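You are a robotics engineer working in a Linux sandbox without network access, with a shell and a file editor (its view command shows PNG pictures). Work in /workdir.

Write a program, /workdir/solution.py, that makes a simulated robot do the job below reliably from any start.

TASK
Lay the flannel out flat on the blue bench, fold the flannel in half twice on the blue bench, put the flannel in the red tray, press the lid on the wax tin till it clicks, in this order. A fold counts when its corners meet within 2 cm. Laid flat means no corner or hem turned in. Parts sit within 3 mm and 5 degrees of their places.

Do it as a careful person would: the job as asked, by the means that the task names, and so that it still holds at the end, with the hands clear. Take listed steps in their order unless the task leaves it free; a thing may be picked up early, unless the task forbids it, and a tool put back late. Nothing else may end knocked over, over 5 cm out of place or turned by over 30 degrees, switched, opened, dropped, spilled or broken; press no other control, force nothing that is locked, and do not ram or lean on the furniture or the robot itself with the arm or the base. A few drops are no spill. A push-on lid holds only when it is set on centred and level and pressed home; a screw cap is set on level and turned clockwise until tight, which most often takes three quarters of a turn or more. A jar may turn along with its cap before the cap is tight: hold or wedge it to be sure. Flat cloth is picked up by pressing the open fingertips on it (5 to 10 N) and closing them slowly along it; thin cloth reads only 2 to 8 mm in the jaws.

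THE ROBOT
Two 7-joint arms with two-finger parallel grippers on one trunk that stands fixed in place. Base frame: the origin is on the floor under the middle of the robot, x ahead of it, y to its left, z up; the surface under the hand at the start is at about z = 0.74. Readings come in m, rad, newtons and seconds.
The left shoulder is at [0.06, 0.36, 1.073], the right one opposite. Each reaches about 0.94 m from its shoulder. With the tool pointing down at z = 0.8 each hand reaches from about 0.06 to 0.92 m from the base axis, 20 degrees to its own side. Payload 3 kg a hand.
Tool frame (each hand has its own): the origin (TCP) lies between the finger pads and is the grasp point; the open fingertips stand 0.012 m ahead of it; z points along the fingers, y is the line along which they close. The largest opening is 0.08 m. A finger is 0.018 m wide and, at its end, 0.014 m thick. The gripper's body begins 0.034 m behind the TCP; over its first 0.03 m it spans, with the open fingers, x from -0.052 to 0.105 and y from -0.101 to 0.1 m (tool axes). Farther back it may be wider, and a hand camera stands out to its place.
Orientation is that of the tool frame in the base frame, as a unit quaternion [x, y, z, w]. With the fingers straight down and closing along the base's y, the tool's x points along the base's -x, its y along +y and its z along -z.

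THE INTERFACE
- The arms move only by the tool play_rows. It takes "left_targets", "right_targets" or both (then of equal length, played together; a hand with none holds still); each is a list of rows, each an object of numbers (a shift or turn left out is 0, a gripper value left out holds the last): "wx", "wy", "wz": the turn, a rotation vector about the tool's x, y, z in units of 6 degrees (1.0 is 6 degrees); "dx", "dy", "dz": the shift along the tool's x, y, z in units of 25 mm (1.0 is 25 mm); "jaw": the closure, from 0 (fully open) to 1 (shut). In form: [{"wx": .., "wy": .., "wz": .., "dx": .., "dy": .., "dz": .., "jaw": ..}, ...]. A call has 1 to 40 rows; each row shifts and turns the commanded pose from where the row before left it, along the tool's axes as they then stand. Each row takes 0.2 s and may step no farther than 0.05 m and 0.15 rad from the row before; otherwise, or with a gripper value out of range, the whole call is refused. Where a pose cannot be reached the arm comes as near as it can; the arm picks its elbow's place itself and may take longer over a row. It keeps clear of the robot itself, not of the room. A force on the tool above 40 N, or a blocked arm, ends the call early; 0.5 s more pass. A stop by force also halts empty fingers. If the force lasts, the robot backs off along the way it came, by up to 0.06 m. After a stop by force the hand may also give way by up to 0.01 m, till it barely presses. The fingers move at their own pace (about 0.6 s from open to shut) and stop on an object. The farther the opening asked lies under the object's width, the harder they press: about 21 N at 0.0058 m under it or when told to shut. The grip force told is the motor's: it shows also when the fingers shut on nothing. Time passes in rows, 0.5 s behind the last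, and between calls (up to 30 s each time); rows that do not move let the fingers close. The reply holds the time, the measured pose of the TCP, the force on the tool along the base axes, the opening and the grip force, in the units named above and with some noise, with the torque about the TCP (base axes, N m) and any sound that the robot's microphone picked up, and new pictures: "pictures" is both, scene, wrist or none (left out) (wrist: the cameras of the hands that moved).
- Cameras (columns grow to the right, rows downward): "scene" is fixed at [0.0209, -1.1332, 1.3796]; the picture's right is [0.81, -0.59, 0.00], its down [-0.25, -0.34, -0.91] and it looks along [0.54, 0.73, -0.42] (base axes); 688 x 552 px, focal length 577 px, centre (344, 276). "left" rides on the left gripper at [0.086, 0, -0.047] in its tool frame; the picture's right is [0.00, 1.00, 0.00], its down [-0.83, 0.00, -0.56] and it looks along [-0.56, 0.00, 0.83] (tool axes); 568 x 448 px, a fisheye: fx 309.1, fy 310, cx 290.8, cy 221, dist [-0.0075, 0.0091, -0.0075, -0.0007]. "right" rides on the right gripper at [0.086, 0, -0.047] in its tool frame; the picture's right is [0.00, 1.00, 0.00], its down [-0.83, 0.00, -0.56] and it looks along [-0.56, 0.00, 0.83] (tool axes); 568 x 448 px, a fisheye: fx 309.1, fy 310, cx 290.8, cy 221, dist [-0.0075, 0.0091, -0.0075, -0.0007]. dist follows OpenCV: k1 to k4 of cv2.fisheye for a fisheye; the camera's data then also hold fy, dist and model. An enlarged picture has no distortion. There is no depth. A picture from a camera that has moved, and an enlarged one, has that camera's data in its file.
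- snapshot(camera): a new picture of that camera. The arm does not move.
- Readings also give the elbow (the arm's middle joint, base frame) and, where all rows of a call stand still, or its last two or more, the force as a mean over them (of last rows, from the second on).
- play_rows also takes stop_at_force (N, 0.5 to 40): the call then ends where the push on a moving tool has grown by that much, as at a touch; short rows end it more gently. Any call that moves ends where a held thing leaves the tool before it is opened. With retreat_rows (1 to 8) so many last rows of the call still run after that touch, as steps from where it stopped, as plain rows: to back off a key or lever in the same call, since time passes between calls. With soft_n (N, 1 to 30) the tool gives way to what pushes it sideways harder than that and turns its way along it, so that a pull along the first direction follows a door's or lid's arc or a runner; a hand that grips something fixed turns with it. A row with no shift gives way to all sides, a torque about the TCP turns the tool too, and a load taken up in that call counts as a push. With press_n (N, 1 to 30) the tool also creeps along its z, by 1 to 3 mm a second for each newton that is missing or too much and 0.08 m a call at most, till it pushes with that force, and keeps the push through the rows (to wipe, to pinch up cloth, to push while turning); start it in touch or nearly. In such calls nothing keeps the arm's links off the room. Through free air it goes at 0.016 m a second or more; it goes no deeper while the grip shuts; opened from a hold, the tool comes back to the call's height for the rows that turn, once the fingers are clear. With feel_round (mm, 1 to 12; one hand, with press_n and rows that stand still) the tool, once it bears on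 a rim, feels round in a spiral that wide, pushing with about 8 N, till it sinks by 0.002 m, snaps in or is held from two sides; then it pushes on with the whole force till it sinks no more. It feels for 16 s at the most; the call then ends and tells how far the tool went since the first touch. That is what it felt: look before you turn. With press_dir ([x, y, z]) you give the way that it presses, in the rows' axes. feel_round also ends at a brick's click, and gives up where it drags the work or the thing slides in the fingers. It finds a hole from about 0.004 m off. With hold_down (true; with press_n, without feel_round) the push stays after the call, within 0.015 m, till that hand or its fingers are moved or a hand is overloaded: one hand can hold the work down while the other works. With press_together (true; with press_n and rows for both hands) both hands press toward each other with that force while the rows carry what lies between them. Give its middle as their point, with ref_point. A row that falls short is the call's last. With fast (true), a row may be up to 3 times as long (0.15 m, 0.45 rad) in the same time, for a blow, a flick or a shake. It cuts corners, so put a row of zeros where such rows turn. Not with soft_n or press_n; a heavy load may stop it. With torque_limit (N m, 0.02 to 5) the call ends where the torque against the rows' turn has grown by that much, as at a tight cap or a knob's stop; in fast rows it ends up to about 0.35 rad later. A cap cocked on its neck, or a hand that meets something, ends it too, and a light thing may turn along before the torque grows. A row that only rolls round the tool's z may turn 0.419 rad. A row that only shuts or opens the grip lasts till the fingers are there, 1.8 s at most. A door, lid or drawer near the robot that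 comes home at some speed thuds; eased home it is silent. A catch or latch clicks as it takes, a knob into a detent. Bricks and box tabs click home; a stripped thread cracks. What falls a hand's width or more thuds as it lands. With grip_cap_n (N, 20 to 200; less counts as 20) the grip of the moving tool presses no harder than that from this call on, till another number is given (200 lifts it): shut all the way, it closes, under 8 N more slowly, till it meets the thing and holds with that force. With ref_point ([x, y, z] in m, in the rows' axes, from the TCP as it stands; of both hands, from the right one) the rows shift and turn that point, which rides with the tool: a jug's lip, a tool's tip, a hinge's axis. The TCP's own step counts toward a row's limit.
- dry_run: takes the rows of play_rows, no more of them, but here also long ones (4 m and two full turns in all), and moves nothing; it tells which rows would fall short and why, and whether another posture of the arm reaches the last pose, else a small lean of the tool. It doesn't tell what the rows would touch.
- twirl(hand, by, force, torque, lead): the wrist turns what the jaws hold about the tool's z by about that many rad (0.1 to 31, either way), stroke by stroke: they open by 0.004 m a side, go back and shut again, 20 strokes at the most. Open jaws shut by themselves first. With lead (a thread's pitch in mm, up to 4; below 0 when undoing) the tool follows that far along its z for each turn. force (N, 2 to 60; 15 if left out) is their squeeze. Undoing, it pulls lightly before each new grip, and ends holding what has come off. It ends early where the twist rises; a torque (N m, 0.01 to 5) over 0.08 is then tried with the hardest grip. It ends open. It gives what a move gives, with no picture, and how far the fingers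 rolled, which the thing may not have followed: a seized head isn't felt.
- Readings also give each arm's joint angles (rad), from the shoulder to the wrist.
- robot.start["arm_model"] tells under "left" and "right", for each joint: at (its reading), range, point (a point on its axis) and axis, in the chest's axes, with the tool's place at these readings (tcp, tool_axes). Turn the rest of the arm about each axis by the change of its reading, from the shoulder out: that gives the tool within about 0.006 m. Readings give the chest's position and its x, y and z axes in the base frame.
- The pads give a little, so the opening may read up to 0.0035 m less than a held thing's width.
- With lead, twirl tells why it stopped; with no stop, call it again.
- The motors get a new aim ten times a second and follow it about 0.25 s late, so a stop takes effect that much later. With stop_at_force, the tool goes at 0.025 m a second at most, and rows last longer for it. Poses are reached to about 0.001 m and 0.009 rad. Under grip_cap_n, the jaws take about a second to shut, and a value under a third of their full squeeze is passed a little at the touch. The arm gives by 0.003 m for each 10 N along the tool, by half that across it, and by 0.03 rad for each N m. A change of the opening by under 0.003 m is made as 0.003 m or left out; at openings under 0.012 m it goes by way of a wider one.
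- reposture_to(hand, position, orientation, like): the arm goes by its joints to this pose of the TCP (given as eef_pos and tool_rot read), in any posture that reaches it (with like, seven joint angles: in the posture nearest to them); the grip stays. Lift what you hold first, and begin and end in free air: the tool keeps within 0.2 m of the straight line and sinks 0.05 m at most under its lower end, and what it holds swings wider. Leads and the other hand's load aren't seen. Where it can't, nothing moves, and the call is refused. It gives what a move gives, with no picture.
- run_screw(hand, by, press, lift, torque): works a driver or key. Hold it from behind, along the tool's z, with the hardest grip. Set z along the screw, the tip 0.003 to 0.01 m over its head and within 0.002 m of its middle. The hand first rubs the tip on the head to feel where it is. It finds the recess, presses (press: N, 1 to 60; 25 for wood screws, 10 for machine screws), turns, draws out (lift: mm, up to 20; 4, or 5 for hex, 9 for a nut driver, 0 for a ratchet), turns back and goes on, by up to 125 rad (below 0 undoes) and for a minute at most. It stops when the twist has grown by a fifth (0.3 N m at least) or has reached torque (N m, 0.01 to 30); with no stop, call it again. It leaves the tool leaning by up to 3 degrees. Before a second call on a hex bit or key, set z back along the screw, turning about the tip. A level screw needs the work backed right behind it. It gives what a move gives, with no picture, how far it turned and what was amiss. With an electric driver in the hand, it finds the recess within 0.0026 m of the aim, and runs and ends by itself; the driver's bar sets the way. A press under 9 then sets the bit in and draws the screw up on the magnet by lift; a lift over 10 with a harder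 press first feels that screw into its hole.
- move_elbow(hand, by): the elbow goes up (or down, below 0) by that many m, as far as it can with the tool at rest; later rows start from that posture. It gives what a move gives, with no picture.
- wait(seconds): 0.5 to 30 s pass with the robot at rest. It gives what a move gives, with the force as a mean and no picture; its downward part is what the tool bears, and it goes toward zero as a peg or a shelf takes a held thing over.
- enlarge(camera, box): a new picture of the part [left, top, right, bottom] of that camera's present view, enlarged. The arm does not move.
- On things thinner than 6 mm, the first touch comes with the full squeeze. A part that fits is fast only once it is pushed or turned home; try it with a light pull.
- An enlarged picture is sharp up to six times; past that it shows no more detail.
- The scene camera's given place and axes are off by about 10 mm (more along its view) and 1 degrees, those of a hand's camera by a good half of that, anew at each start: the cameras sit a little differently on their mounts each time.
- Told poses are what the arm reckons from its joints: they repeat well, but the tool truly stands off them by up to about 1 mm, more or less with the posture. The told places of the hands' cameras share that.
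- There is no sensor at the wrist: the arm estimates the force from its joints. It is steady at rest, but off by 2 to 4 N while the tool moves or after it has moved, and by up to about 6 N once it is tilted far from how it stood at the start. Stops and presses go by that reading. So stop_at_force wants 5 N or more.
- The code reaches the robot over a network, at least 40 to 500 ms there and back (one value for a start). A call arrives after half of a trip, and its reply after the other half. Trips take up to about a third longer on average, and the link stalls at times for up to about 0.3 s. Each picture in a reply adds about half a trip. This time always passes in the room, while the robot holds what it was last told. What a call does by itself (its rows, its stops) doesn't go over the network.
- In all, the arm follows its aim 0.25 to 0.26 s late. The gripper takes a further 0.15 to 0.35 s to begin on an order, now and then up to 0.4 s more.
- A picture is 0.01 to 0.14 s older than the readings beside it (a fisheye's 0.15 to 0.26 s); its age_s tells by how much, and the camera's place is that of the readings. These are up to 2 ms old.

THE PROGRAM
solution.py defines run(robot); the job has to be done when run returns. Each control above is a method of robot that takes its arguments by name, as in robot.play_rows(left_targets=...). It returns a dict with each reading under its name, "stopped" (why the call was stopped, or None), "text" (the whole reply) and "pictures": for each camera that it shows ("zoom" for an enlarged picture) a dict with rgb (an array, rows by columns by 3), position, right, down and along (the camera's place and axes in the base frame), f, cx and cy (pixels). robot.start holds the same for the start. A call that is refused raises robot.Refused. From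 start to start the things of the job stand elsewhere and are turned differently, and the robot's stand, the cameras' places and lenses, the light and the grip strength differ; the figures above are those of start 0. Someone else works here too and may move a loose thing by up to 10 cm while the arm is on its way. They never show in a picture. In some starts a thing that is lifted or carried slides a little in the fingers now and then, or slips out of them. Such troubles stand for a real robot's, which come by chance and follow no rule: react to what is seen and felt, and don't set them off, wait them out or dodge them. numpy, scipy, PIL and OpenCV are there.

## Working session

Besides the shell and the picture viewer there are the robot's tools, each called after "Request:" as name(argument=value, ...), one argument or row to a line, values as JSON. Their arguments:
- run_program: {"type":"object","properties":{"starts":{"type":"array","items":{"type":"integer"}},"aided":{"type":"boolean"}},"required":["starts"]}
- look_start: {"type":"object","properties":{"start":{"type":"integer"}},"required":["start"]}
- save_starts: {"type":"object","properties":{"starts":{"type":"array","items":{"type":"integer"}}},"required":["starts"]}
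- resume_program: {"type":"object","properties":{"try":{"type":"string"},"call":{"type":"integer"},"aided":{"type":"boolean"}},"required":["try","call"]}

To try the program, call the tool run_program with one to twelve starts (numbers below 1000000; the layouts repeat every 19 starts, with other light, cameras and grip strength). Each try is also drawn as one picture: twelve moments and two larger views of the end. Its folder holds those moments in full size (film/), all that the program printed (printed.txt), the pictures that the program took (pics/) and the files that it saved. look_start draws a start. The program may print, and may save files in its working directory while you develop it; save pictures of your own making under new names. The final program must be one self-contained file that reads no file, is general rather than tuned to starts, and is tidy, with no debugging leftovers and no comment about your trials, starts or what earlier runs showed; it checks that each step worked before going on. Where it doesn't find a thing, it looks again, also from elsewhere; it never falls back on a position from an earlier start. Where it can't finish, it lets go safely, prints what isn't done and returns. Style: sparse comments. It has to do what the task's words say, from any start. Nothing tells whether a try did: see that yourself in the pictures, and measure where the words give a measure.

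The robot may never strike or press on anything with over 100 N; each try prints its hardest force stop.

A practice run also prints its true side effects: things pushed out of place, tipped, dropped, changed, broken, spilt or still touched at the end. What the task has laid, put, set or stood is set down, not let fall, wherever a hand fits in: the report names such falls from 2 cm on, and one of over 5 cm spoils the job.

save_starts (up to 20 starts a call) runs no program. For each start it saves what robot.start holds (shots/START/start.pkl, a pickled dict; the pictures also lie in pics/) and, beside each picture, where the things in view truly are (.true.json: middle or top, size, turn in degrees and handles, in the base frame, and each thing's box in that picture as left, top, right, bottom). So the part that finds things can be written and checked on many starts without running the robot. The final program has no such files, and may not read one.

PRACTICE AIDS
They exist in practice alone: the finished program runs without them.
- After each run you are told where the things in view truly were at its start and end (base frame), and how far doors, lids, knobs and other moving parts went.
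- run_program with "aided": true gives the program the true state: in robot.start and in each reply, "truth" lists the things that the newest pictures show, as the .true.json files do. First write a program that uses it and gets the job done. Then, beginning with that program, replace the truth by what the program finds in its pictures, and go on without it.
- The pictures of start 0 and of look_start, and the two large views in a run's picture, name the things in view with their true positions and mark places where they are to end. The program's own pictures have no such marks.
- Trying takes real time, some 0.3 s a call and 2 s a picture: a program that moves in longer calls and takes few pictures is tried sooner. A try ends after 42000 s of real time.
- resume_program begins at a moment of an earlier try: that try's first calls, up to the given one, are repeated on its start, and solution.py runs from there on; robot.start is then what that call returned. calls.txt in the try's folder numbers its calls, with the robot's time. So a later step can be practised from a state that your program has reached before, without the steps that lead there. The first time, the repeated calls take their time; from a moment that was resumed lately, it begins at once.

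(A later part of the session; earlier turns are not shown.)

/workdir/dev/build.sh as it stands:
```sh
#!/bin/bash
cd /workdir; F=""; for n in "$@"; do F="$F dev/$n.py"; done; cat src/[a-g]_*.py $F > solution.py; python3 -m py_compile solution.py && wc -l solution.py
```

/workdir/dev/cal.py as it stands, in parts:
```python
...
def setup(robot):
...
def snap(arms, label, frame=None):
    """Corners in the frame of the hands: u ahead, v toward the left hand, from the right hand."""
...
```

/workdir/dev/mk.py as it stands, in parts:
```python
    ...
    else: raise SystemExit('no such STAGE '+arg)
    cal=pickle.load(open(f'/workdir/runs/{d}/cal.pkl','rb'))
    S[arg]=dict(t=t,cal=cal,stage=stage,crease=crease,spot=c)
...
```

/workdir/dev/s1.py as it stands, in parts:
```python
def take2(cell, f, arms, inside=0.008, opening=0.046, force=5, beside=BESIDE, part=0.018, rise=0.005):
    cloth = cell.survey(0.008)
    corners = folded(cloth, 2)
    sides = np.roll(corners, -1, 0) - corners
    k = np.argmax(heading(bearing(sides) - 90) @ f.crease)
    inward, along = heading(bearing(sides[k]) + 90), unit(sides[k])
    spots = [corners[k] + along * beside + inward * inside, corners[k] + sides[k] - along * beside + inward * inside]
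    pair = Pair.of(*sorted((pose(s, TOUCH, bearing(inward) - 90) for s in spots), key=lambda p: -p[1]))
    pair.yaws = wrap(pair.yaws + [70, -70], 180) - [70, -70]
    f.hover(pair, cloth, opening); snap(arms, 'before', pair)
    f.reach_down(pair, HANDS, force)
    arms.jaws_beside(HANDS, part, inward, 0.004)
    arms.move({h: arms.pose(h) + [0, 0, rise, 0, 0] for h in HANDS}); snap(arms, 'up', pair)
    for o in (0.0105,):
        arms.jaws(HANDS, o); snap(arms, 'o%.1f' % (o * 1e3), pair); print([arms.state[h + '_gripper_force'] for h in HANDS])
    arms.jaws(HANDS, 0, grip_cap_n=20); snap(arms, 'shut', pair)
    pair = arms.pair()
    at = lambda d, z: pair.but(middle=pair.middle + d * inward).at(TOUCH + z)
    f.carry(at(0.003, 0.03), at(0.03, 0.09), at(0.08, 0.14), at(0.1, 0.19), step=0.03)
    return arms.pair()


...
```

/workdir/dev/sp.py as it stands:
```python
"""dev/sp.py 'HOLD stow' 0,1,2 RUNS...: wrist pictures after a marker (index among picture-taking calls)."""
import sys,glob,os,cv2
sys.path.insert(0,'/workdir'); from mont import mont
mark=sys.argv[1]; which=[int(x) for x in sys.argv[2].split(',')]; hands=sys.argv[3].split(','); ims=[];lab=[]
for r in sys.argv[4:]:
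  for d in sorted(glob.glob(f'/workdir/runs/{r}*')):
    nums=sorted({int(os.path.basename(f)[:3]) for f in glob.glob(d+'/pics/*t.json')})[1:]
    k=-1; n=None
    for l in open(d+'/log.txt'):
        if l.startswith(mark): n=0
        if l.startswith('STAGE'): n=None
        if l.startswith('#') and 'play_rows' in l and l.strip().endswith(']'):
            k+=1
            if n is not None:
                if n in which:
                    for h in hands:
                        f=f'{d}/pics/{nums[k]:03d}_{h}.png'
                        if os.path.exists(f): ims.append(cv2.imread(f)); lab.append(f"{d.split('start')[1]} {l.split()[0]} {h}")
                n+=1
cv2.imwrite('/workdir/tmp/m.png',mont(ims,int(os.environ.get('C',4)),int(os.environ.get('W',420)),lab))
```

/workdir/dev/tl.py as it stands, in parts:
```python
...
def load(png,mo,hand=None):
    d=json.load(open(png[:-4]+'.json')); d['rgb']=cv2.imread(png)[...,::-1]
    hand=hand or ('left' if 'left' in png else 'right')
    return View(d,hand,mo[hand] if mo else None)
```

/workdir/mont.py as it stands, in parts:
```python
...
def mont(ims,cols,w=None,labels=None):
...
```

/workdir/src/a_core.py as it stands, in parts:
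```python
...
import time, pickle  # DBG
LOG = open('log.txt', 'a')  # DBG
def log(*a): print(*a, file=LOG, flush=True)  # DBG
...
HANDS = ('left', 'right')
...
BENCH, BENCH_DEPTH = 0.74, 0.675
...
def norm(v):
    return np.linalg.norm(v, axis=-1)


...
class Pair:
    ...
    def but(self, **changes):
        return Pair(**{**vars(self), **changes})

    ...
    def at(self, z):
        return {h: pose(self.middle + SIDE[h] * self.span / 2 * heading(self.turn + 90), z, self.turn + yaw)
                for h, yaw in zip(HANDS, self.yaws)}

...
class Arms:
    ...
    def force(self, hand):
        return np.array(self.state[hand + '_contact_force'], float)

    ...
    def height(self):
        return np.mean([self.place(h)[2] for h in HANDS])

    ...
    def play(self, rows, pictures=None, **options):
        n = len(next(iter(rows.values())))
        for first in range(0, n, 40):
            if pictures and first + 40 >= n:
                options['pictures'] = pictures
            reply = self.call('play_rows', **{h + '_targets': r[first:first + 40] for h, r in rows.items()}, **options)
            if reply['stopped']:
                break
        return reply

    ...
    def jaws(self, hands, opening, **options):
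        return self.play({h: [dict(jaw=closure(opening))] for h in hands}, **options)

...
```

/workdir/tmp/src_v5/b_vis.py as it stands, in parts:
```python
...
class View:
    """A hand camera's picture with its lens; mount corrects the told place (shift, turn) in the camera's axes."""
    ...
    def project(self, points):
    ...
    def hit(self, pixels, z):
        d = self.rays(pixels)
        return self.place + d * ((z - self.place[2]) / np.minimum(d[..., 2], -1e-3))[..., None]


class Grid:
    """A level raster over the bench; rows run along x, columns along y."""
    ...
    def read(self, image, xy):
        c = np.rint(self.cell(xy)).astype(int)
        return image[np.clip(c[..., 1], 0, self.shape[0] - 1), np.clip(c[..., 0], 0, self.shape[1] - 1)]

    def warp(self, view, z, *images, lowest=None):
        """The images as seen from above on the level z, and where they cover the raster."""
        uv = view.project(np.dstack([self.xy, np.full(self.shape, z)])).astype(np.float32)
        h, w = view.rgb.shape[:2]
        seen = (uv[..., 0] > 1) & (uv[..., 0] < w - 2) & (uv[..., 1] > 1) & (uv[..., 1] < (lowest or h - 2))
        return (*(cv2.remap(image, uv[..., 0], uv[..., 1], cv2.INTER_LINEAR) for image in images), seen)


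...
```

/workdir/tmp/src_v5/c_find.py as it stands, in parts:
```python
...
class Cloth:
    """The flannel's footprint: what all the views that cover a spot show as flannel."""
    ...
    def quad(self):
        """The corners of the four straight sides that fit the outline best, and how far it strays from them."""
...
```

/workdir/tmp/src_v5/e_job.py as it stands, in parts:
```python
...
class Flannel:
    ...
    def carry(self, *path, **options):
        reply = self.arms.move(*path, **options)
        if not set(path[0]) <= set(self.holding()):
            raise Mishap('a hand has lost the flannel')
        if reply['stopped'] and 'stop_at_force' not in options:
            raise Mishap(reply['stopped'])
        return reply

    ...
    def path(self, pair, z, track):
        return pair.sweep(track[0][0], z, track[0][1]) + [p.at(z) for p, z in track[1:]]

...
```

```bash
cd /workdir; C=6 W=300 python3 dev/sp.py 'HOLD fold 0' 0,1,2 left,right 035_start47 035_start52 035_start55 035_start45; for s in 47 52 55 45; do grep -A26 "^HOLD fold 0" runs/035_start$s/log.txt | grep -E "HOLD|TRUE" | head -5| cut -c1-130; done
```

```text
HOLD fold 0 [ 0.5317 -0.0911] 0.16592107120803234 to [ 0.61  -0.024] 70
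    TRUE [[0.367, 0.068, 0.752], [0.366, -0.262, 0.741], [0.695, -0.252, 0.741], [0.682, 0.077, 0.754]] 0.96 0.755
    TRUE [[0.361, -0.222, 0.769], [0.681, -0.325, 0.764], [0.673, -0.319, 0.764], [0.391, -0.18, 0.792]] 0.11 0.931
    TRUE [[0.401, -0.105, 0.747], [0.719, -0.219, 0.742], [0.712, -0.21, 0.741], [0.467, -0.058, 0.741]] 0.48 0.77
    TRUE [[0.402, -0.092, 0.747], [0.715, -0.216, 0.743], [0.712, -0.21, 0.741], [0.467, -0.057, 0.741]] 0.51 0.757
HOLD fold 0 [ 0.6042 -0.1163] 0.5043614633849813 to [ 0.664 -0.072] 70
    TRUE [[0.445, -0.279, 0.741], [0.444, 0.05, 0.752], [0.768, 0.053, 0.742], [0.775, -0.28, 0.741]] 1.0 0.754
    TRUE [[0.724, -0.37, 0.767], [0.426, -0.29, 0.785], [0.421, -0.246, 0.765], [0.731, -0.366, 0.765]] 0.1 0.931
    TRUE [[0.758, -0.264, 0.743], [0.457, -0.125, 0.755], [0.452, -0.147, 0.741], [0.769, -0.265, 0.741]] 0.49 0.769
    TRUE [[0.758, -0.264, 0.743], [0.457, -0.126, 0.754], [0.452, -0.147, 0.742], [0.768, -0.266, 0.741]] 0.52 0.758
HOLD fold 0 [ 0.4723 -0.0472] 0.019291656630514353 to [0.518 0.03 ] 70
    TRUE [[0.638, 0.119, 0.751], [0.313, 0.113, 0.752], [0.303, -0.213, 0.741], [0.633, -0.205, 0.752]] 0.98 0.756
    TRUE [[0.28, -0.139, 0.767], [0.275, -0.167, 0.773], [0.586, -0.273, 0.765], [0.578, -0.246, 0.774]] 0.08 0.933
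    TRUE [[0.308, -0.044, 0.741], [0.319, -0.043, 0.754], [0.623, -0.168, 0.741], [0.612, -0.142, 0.741]] 0.48 0.772
    TRUE [[0.308, -0.044, 0.741], [0.319, -0.043, 0.754], [0.622, -0.168, 0.741], [0.612, -0.142, 0.741]] 0.51 0.754
HOLD fold 0 [ 0.5242 -0.1069] -0.3659281940765595 to [ 0.566 -0.018] 70
    TRUE [[0.362, 0.063, 0.747], [0.686, 0.048, 0.753], [0.692, -0.275, 0.741], [0.357, -0.271, 0.741]] 0.99 0.753
    TRUE [[0.32, -0.203, 0.766], [0.336, -0.188, 0.773], [0.625, -0.325, 0.764], [0.629, -0.327, 0.766]] 0.08 0.932
    TRUE [[0.358, -0.099, 0.748], [0.38, -0.085, 0.741], [0.676, -0.209, 0.743], [0.671, -0.213, 0.741]] 0.49 0.771
    TRUE [[0.358, -0.099, 0.748], [0.38, -0.085, 0.741], [0.676, -0.209, 0.743], [0.671, -0.213, 0.741]] 0.51 0.756
```

View /workdir/tmp/m.png

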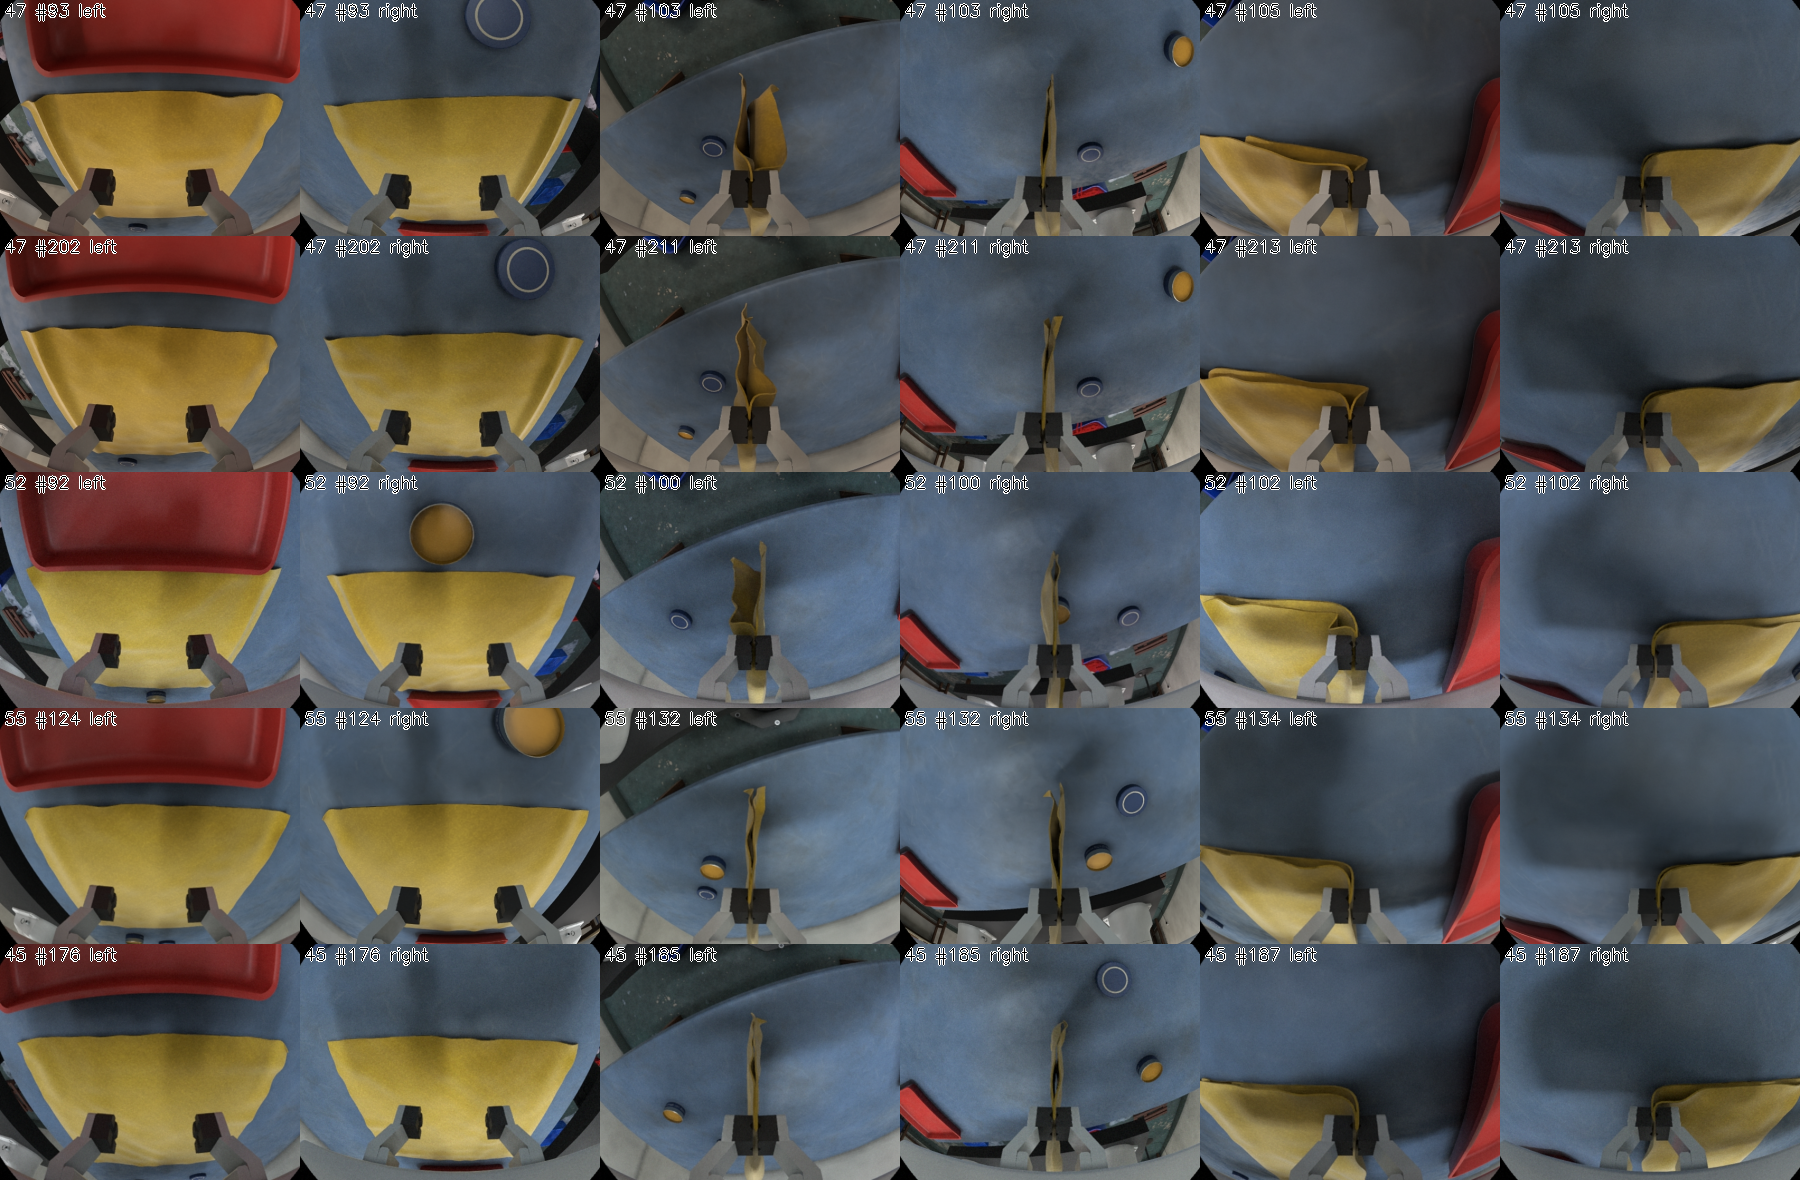

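```bash
cd /workdir; cat > dev/v2.py <<'E'
def run(robot):
    cell, f, arms = setup(robot)
    pair = take2(cell, f, arms, inside=0.005, part=0.018, rise=0.012); snap(arms, 'hang')
    z = arms.height()
    f.carry(pair.but(span=pair.span + 0.03).at(z), step=0.003, stop_at_force=6); print('span', pair.span, arms.pair().span, arms.force('left'), arms.force('right')); snap(arms, 'taut')
    f.carry(pair.but(span=arms.pair().span - 0.003).at(z)); snap(arms, 'eased')
    rows = [dict(dz=1.6), dict(dx=0.0), dict(dz=-3.2), dict(dz=3.2), dict(dz=-3.2), dict(dz=1.6), dict(dx=0.0)]
    arms.play({h: rows for h in HANDS}, fast=True); snap(arms, 'shaken')
    arms.jaws(['right'], 0.0075); snap(arms, 'loose')
    arms.jaws(['right'], 0, grip_cap_n=20); snap(arms, 'again')
E
python3 - <<'E'
s=open('/workdir/dev/s1.py').read()
s=s.replace("; snap(arms, 'before', pair)","").replace("; snap(arms, 'up', pair)","").replace("; snap(arms, 'o%.1f' % (o * 1e3), pair); print([arms.state[h + '_gripper_force'] for h in HANDS])","")
open('/workdir/dev/s1.py','w').write(s)
E
dev/build.sh cal s1 v2
cat > dev/cu.py <<'E'
"""Corner heights after each round, with the distance of each corner from the hands at release."""
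import sys,re,glob,numpy as np
for d in sorted(glob.glob(f'/workdir/runs/{sys.argv[1]}*')):
    print(d.split('/')[-1]); L=open(d+'/log.txt').read().splitlines(); hold='';lay='';hands=None;prev=None
    for l in L:
        if 'TRUE' in l: true=np.array(eval(re.search(r'\[\[.*\]\]',l).group(0)))
        if l.startswith('HOLD'):
            hold=' '.join(l.split()[1:3])[:11]; y=re.findall(r'\[ *(-?[\d.]+) +(-?[\d.]+) *\]$',l); hold+=' y%.0f'%float(y[0][0]) if y else ''
        if l.startswith('LAY '): lay=l[4:16]
        if l.startswith('#') and 'l:[' in l:
            p=[np.array([float(x) for x in m.split()][:3]) for m in re.findall(r'[lr]:\[([^\]]*)\]',l)]
            if max(q[2] for q in p)<0.78: hands=p
        if l.startswith('STAGE'):
            a=float(l.split()[-1])
            if a>0.8 and hands: print('  ',l[6:9],a,hold,lay,' '.join('%d@%d'%((t[2]-.74)*1e3,min(np.linalg.norm(t[:2]-q[:2]) for q in hands)*1e3) for t in true))
E
python3 dev/cu.py 035
```

```text
1702 solution.py
035_start38
   -1  0.94 whole (arra y-95 way -1  [ 0. 1@55 1@54 1@260 8@292
   0 c 1.01 whole again y-97 way -1  [ 0. 1@59 1@61 1@295 8@291
   0 c 0.99 hem (array( y-86 way 1 edge [ 1@85 3@329 4@317 1@10
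035_start39
035_start40
   -1  0.87 hem (array( y-92 way -1  [ 0. 1@296 1@329 9@72 15@57
   0 c 1.02 whole (arra y-85 way 1 edge [ 1@59 1@62 1@286 14@294
   0 c 1.02 hem (array( y-89 way -1  [ 0. 1@285 1@299 1@57 14@62
035_start41
035_start42
   -1  0.99 hem (array( y-90 way -1  [ 0. 13@286 1@274 5@51 5@34
   -1  0.96 hem (array( y-88 way -1  [ 0. 13@273 1@36 10@68 3@245
   -1  0.88 wipe [ y0 way -1  [ 0. 14@221 1@154 10@234 1@49
   0 c 0.99 hem (array( y-85 way 1 edge [ 9@66 1@55 10@286 1@296
   -1  0.98 hem (array( y-89 way -1  [ 0. 11@78 1@51 8@293 1@276
035_start43
   -1  0.88 hem (array( y-88 way -1  [ 0. 1@57 1@46 9@315 1@275
   0 c 1.01 hem (array( y-91 way 1 edge [ 5@289 3@298 3@55 1@65
035_start44
   0 c 1.0 hem (array( y-79 way -1  [ 0. 1@294 3@295 16@61 4@68
   -1  0.95 hem (array( y-102 way -1  [ 0. 5@268 1@266 1@93 1@56
   0 c 1.02 hem (array( y-83 way 1 edge [ 3@62 1@52 1@299 1@298
035_start45
   -1  0.94 hem (array( y-95 way -1  [ 0. 8@273 14@282 1@39 1@71
   -1  0.96 hem (array( y-100 way 1 edge [ 4@53 16@67 1@260 1@288
   0 c 1.03 whole (arra y-98 way -1  [ 0. 7@57 13@288 1@296 1@54
035_start47
   -1  0.83 hem (array( y-94 way -1  [ 0. 2@39 1@63 1@287 3@282
   -1  1.0 hem (array( y-91 way 1 edge [ 6@279 1@283 1@66 23@7
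   -1  0.93 wipe [0.757 y1 way 1 edge [ 5@227 1@188 1@233 13@14
   0 c 0.98 whole (arra y-92 way -1  [ 0. 12@77 1@81 1@258 14@249
   0 c 0.99 hem (array( y-89 way -1  [ 0. 3@284 12@272 1@62 7@72
035_start52
   -1  0.97 hem (array( y-87 way -1  [ 0. 1@58 13@18 1@276 2@284
   -1  0.9 wipe [0.402 y0 way -1  [ 0. 1@225 13@10 1@223 1@190
   0 c 0.98 whole (arra y-94 way 1 edge [ 1@281 12@284 2@70 1@65
035_start55
   -1  0.83 rim (array( y-92 way 1 edge [ 3@277 11@272 4@47 4@35
   -1  0.92 hem (array( y-84 way 1 edge [ 13@48 11@303 1@319 3@53
   0 c 1.02 hem (array( y-88 way -1  [ 0. 11@297 12@56 1@56 12@289
035_start56
   -1  0.9 whole (arra y-90 way -1  [ 0. 8@285 8@262 12@38 7@50
   0 c 1.0 whole (arra y-86 way 1 edge [ 7@54 3@60 11@289 10@295
   -1  0.93 whole (arra y-90 way -1  [ 0. 6@283 1@261 11@51 5@43
   0 c 1.02 hem (array( y-98 way 1 edge [ 3@56 1@55 9@292 5@299
   -1  0.9 whole (arra y-90 way -1  [ 0. 7@282 1@259 10@50 2@43
   -1  0.97 whole (arra y-92 way 1 edge [ 5@74 1@61 9@274 3@252
   0 c 1.01 whole (arra y-88 way 1 edge [ 5@288 1@65 7@55 6@296
```

Request:
resume_program(
  try="035_start38",
  call=107,
  aided=true,
)

```text
start 38: the program ran to its end; ended at 259 s after 22 calls; force stops 0; side effects: bf flannel is still touched; picture: runs/042_start38/film.png
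truly, at the start (base frame, m): flannel middle [0.463, -0.04, 0.761], its own corners [[0.476, -0.032, 0.741], [0.558, -0.106, 0.741], [0.484, -0.158, 0.741], [0.381, 0.052, 0.742]], 31% lying open; blue bench top [0.598, -0.15, 0.74], turned -90.0 degrees; red tray top [0.45, 0.28, 0.744], turned -90.0 degrees; wax tin middle [0.358, -0.33, 0.753], turned -133.0 degrees; wax tin lid middle [0.617, -0.331, 0.746], turned -179.0 degrees; red tray middle [0.45, 0.28, 0.755], turned -90.0 degrees
truly, at the end (base frame, m): flannel middle [0.378, 0.013, 0.837], its own corners [[0.343, -0.033, 0.742], [0.39, -0.017, 0.741], [0.379, -0.011, 0.741], [0.341, -0.015, 0.741]], 10% lying open; blue bench top [0.598, -0.15, 0.74], turned -90.0 degrees; red tray top [0.45, 0.28, 0.744], turned -90.0 degrees; wax tin middle [0.358, -0.33, 0.753], turned -133.0 degrees; wax tin lid middle [0.617, -0.331, 0.746], turned -179.0 degrees; red tray middle [0.45, 0.28, 0.755], turned -90.0 degrees
state 035_start38@107 226.1 226.1
shut   w 4.4 6.2 z 13 14 gap 15.6 u [-146. -149. -156. -154.] v [-24. -11. -17. -11.] z [ 9.  1.  2. 10.]
hang   w 4.4 5.5 z 189 189 gap 37.9 u [-20.  -6.  -8. -14.] v [-34. -10. -16.  -8.] z [66. 41. 36. 40.]
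span 0.13783776695811636 0.14379269800653993 [ 0.1 -2.2 -0.2] [-0.8  2.4  0.6]
taut   w 4.4 5.5 z 190 190 gap 42.2 u [-6.  6.  6. -2.] v [-31.  -3.  -9.  -1.] z [67. 38. 35. 38.]
eased  w 4.4 5.5 z 189 189 gap 41.0 u [-10.   3.   3.  -5.] v [-33.  -6. -13.  -5.] z [66. 39. 35. 38.]
shaken w 4.4 5.5 z 189 190 gap 41.2 u [-10.   9.   8.   0.] v [-34.  -8. -13.  -6.] z [66. 40. 36. 38.]
loose  w 4.4 6.8 z 189 189 gap 51.6 u [-44.   7.  -3. -40.] v [71. 76. 83. 88.] z [2. 1. 1. 1.]
again  w 4.4 0.0 z 189 189 gap 49.7 u [-42.   7.  -2. -40.] v [70. 76. 84. 88.] z [2. 1. 1. 1.]
```

```bash
cd /workdir; cat dev/ld.py 2>/dev/null; cat > dev/ld.py <<'E'
"""Loads the surveys of logged runs: for d, s in surveys('035')."""
import sys,re,glob,os,json,pickle,numpy as np,cv2
src=''.join(open(f).read() for f in sorted(glob.glob('/workdir/src/[a-g]_*.py'))).replace("LOG = open('log.txt', 'a')","LOG = open('/dev/null', 'a')")
exec(src,globals())
def picture(f):
    p=json.load(open(f[:-4]+'.json')); p['rgb']=cv2.imread(f)[...,::-1]; return p
def events(d):
    """Yields (line, newest picture files, newest true corners)."""
    nums=sorted({int(os.path.basename(f)[:3]) for f in glob.glob(d+'/pics/*t.json')})[1:]; k=-1; true=None; fs={}
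    for l in open(d+'/log.txt'):
        if l.startswith('#') and 'play_rows' in l and l.strip().endswith(']'):
            k+=1; fs={h:f'{d}/pics/{nums[k]:03d}_{h}.png' for h in HANDS if k<len(nums) and os.path.exists(f'{d}/pics/{nums[k]:03d}_{h}.png')}
        if 'TRUE' in l: true=np.array(eval(re.search(r'\[\[.*\]\]',l).group(0)))
        yield l,fs,true
def views_of(d,fs):
    m=pickle.load(open(d+'/cal.pkl','rb'))[0]; return [View(picture(f),h,m[h]) for h,f in fs.items()]
def surveys(*prefixes):
    for d in sorted(x for p in prefixes for x in glob.glob(f'/workdir/runs/{p}*')):
        if not os.path.exists(d+'/cal.pkl') or not os.path.exists(d+'/log.txt'): continue
        for l,fs,true in events(d):
            if l.startswith('STAGE') and len(l.split())>5: yield d,int(l.split()[1]),int(l.split()[3]),float(l.split()[-1]),fs,true
def short(d): return d.split('/')[-1][:3]+'_'+d.split('start')[1]
E
cat > dev/cc.py <<'E'
from ld import *
sys.path.insert(0,'/workdir'); from mont import mont
ims=[];lab=[]
for d,stage,call,area,fs,true in surveys('035'):
    if stage!=0: continue
    vs=views_of(d,fs); c=Cloth(vs,BENCH+0.002); q,_=c.quad()
    for p in q:
        t=true[norm(true[:,:2]-p).argmin()]; off=norm(t[:2]-p)*1e3
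        if off<7 and t[2]<0.75: continue
        g=Grid(p-0.06,p+0.06,0.0006); row=[]
        for v in vs:
            im=g.warp(v,BENCH,v.rgb)[0][...,::-1].copy(); at=lambda p:tuple(int(round(a)) for a in g.cell(p))
            cv2.drawMarker(im,at(p),(255,255,255),0,7); cv2.drawMarker(im,at(v.hit(v.project(t),BENCH)),(0,0,255),1,7); row.append(im)
        ims.append(np.hstack(row)); lab.append('%s@%d off%.0f z%.0f b%.0f'%(short(d)[4:],call,off,(t[2]-.74)*1e3,norm(c.line-p).min()*1e3))
cv2.imwrite('/workdir/tmp/m.png',mont(ims,5,360,lab))
E
cd dev && python3 cc.py
```

```text
(no output)
```

View /workdir/tmp/m.png

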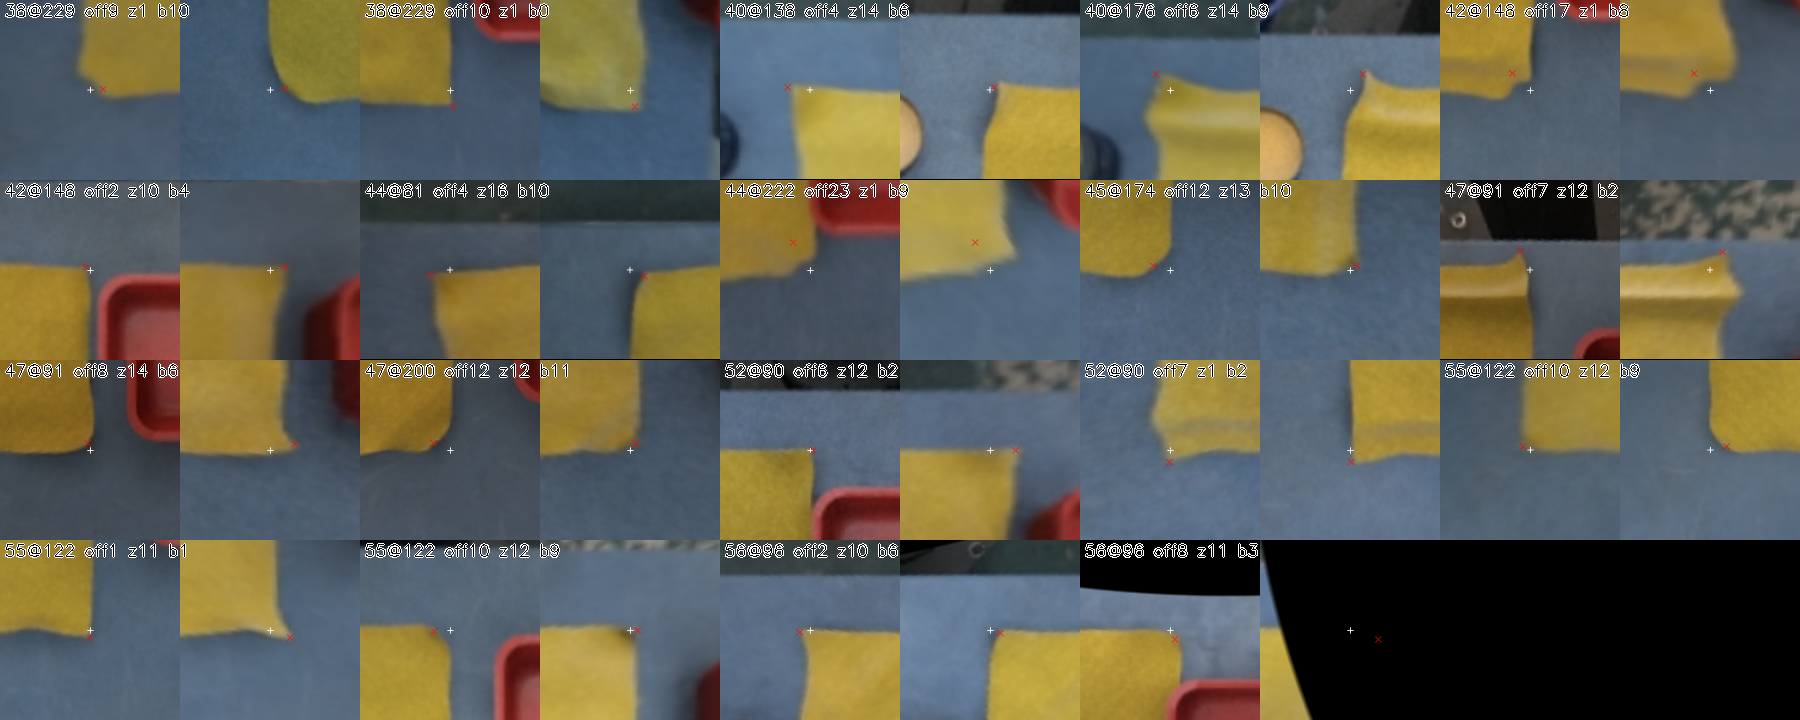

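```bash
cd /workdir; cat > dev/me.py <<'E'
from ld import *
sys.path.insert(0,'/workdir'); from mont import mont
ims=[];lab=[]
for run,calls in (('035_start47',(103,105,211,213)),('035_start52',(100,102))):
    d='/workdir/runs/'+run
    for l,fs,true in events(d):
        if l.startswith('#') and int(l.split()[0][1:]) in calls:
            im=cv2.imread(fs['left'])[120:400,150:450]; ims.append(cv2.resize(im,None,fx=2,fy=2,interpolation=cv2.INTER_CUBIC)); lab.append(run[4:]+l.split()[0])
cv2.imwrite('/workdir/tmp/m.png',mont(ims,3,600,lab))
E
cd dev && python3 me.py; cat ../shots/0/pics/000_left.true.json 2>/dev/null | head -c 700; ls ../shots | head -3
```

```text
{"time_s": 0.0, "things": [{"name": "flannel", "centre": [0.463, -0.04, 0.761], "corners": [[0.338, -0.085, 0.747], [0.484, -0.158, 0.741], [0.534, 0.001, 0.756], [0.372, 0.055, 0.774]], "top_z": 0.807, "own_corners": [[0.476, -0.032, 0.741], [0.558, -0.106, 0.741], [0.484, -0.158, 0.741], [0.381, 0.051, 0.742]], "lies_open": 0.31, "box": [56, -79, 236, 112]}, {"name": "blue bench", "top": [0.597, -0.15, 0.74], "size": [1.18, 0.675], "yaw": -90.0}, {"name": "red tray", "top": [0.45, 0.28, 0.744], "size": [0.231, 0.231], "yaw": -90.0}, {"name": "wax tin", "centre": [0.358, -0.33, 0.753], "size": [0.052, 0.052, 0.027], "yaw": -133.0, "tilt": 0, "foot_top_z": [0.74, 0.767], "box": [-24, -24, 340
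1
10
```

View /workdir/tmp/m.png

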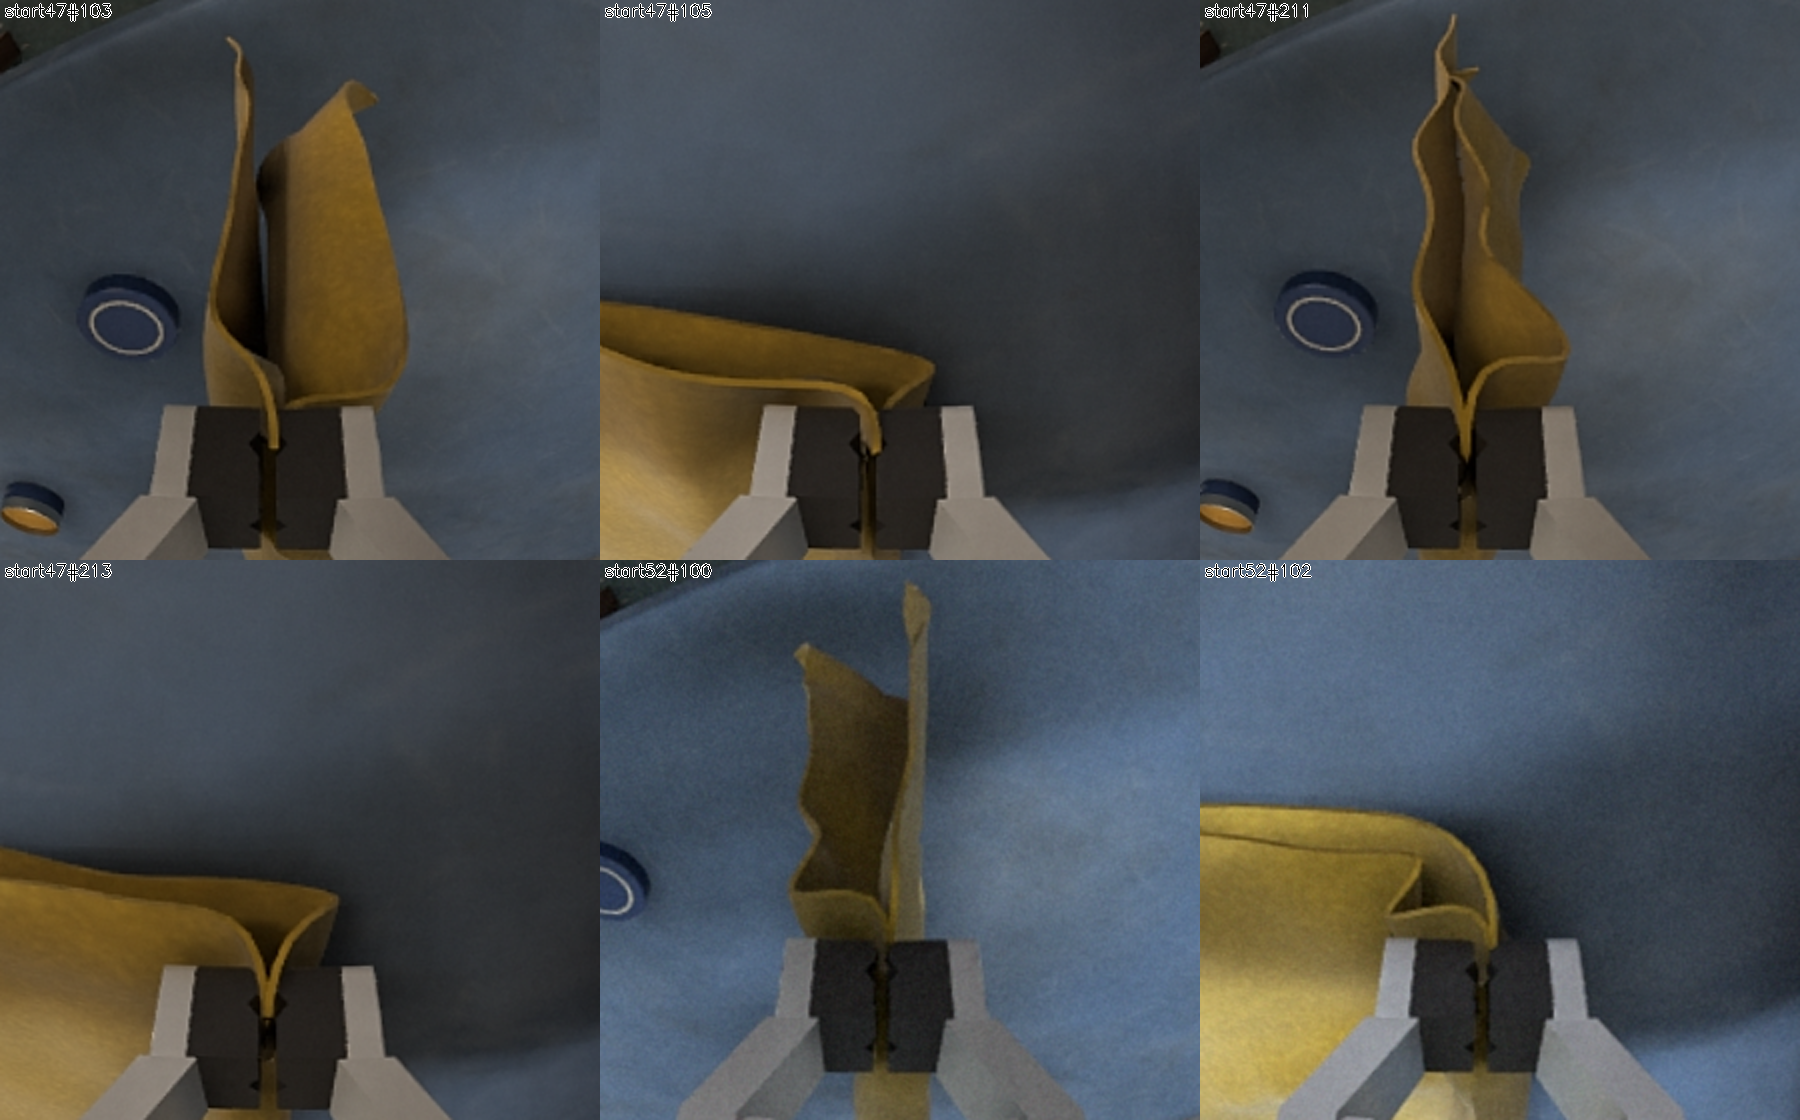

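```bash
cd /workdir; ls; wc -l src/*; ls dev tmp | head -120
```

```text
__pycache__
dev
mont.py
pics
runs
shots
solution.py
src
start0
tmp
  325 src/a_core.py
  164 src/b_vis.py
  217 src/c_find.py
  219 src/d_plan.py
  544 src/e_job.py
  146 src/f_lid.py
   18 src/g_run.py
 1633 total
dev:
ag.py
at.py
build.sh
cal.py
cal.sh
cc.py
cl.py
col.py
cor.py
cu.py
dm.py
ds.py
e1.py
e2.py
e3.py
e4.py
e5.py
ex.py
f1.py
f2.py
fa.py
fake.py
fakebot.py
fb.py
fk.sh
fp.py
hold.py
hs.py
k1.py
l1.py
lay.py
ld.py
lg.sh
lib0.py
log.txt
m1.py
m2.py
me.py
mk.py
p1.py
p2.py
pp.py
pq.py
q1.py
r1.py
r2.py
r3.py
s1.py
sh.py
show.py
sp.py
states.pkl
t1.py
t2.py
t3.py
t4.py
t5.py
t6.py
t7.py
t8.py
t9.py
tl.py
tr.py
tv.py
v1.py
v2.py
vis.py
which.py
x1.py
x2.py
x3.py
x4.py
x5.py
x6.py
x7.py
xl.py
zc.py

tmp:
a_lean.py
cal1.pkl
cal2.pkl
cal3.pkl
cal4.pkl
cal5.pkl
cal6.pkl
cal7.pkl
cal8.pkl
d01_000.png
d01_009.png
d01_012.png
d01_029.png
d01_032.png
d01_049.png
d01_052.png
d01_059.png
d01_062.png
d01_069.png
d01_072.png
d01_079.png
d01_082.png
f1.txt
f2.txt
fake
layouts.pkl
log.txt
m.png
src_010
src_v1
src_v2
src_v3
src_v4
src_v5
t.py
```

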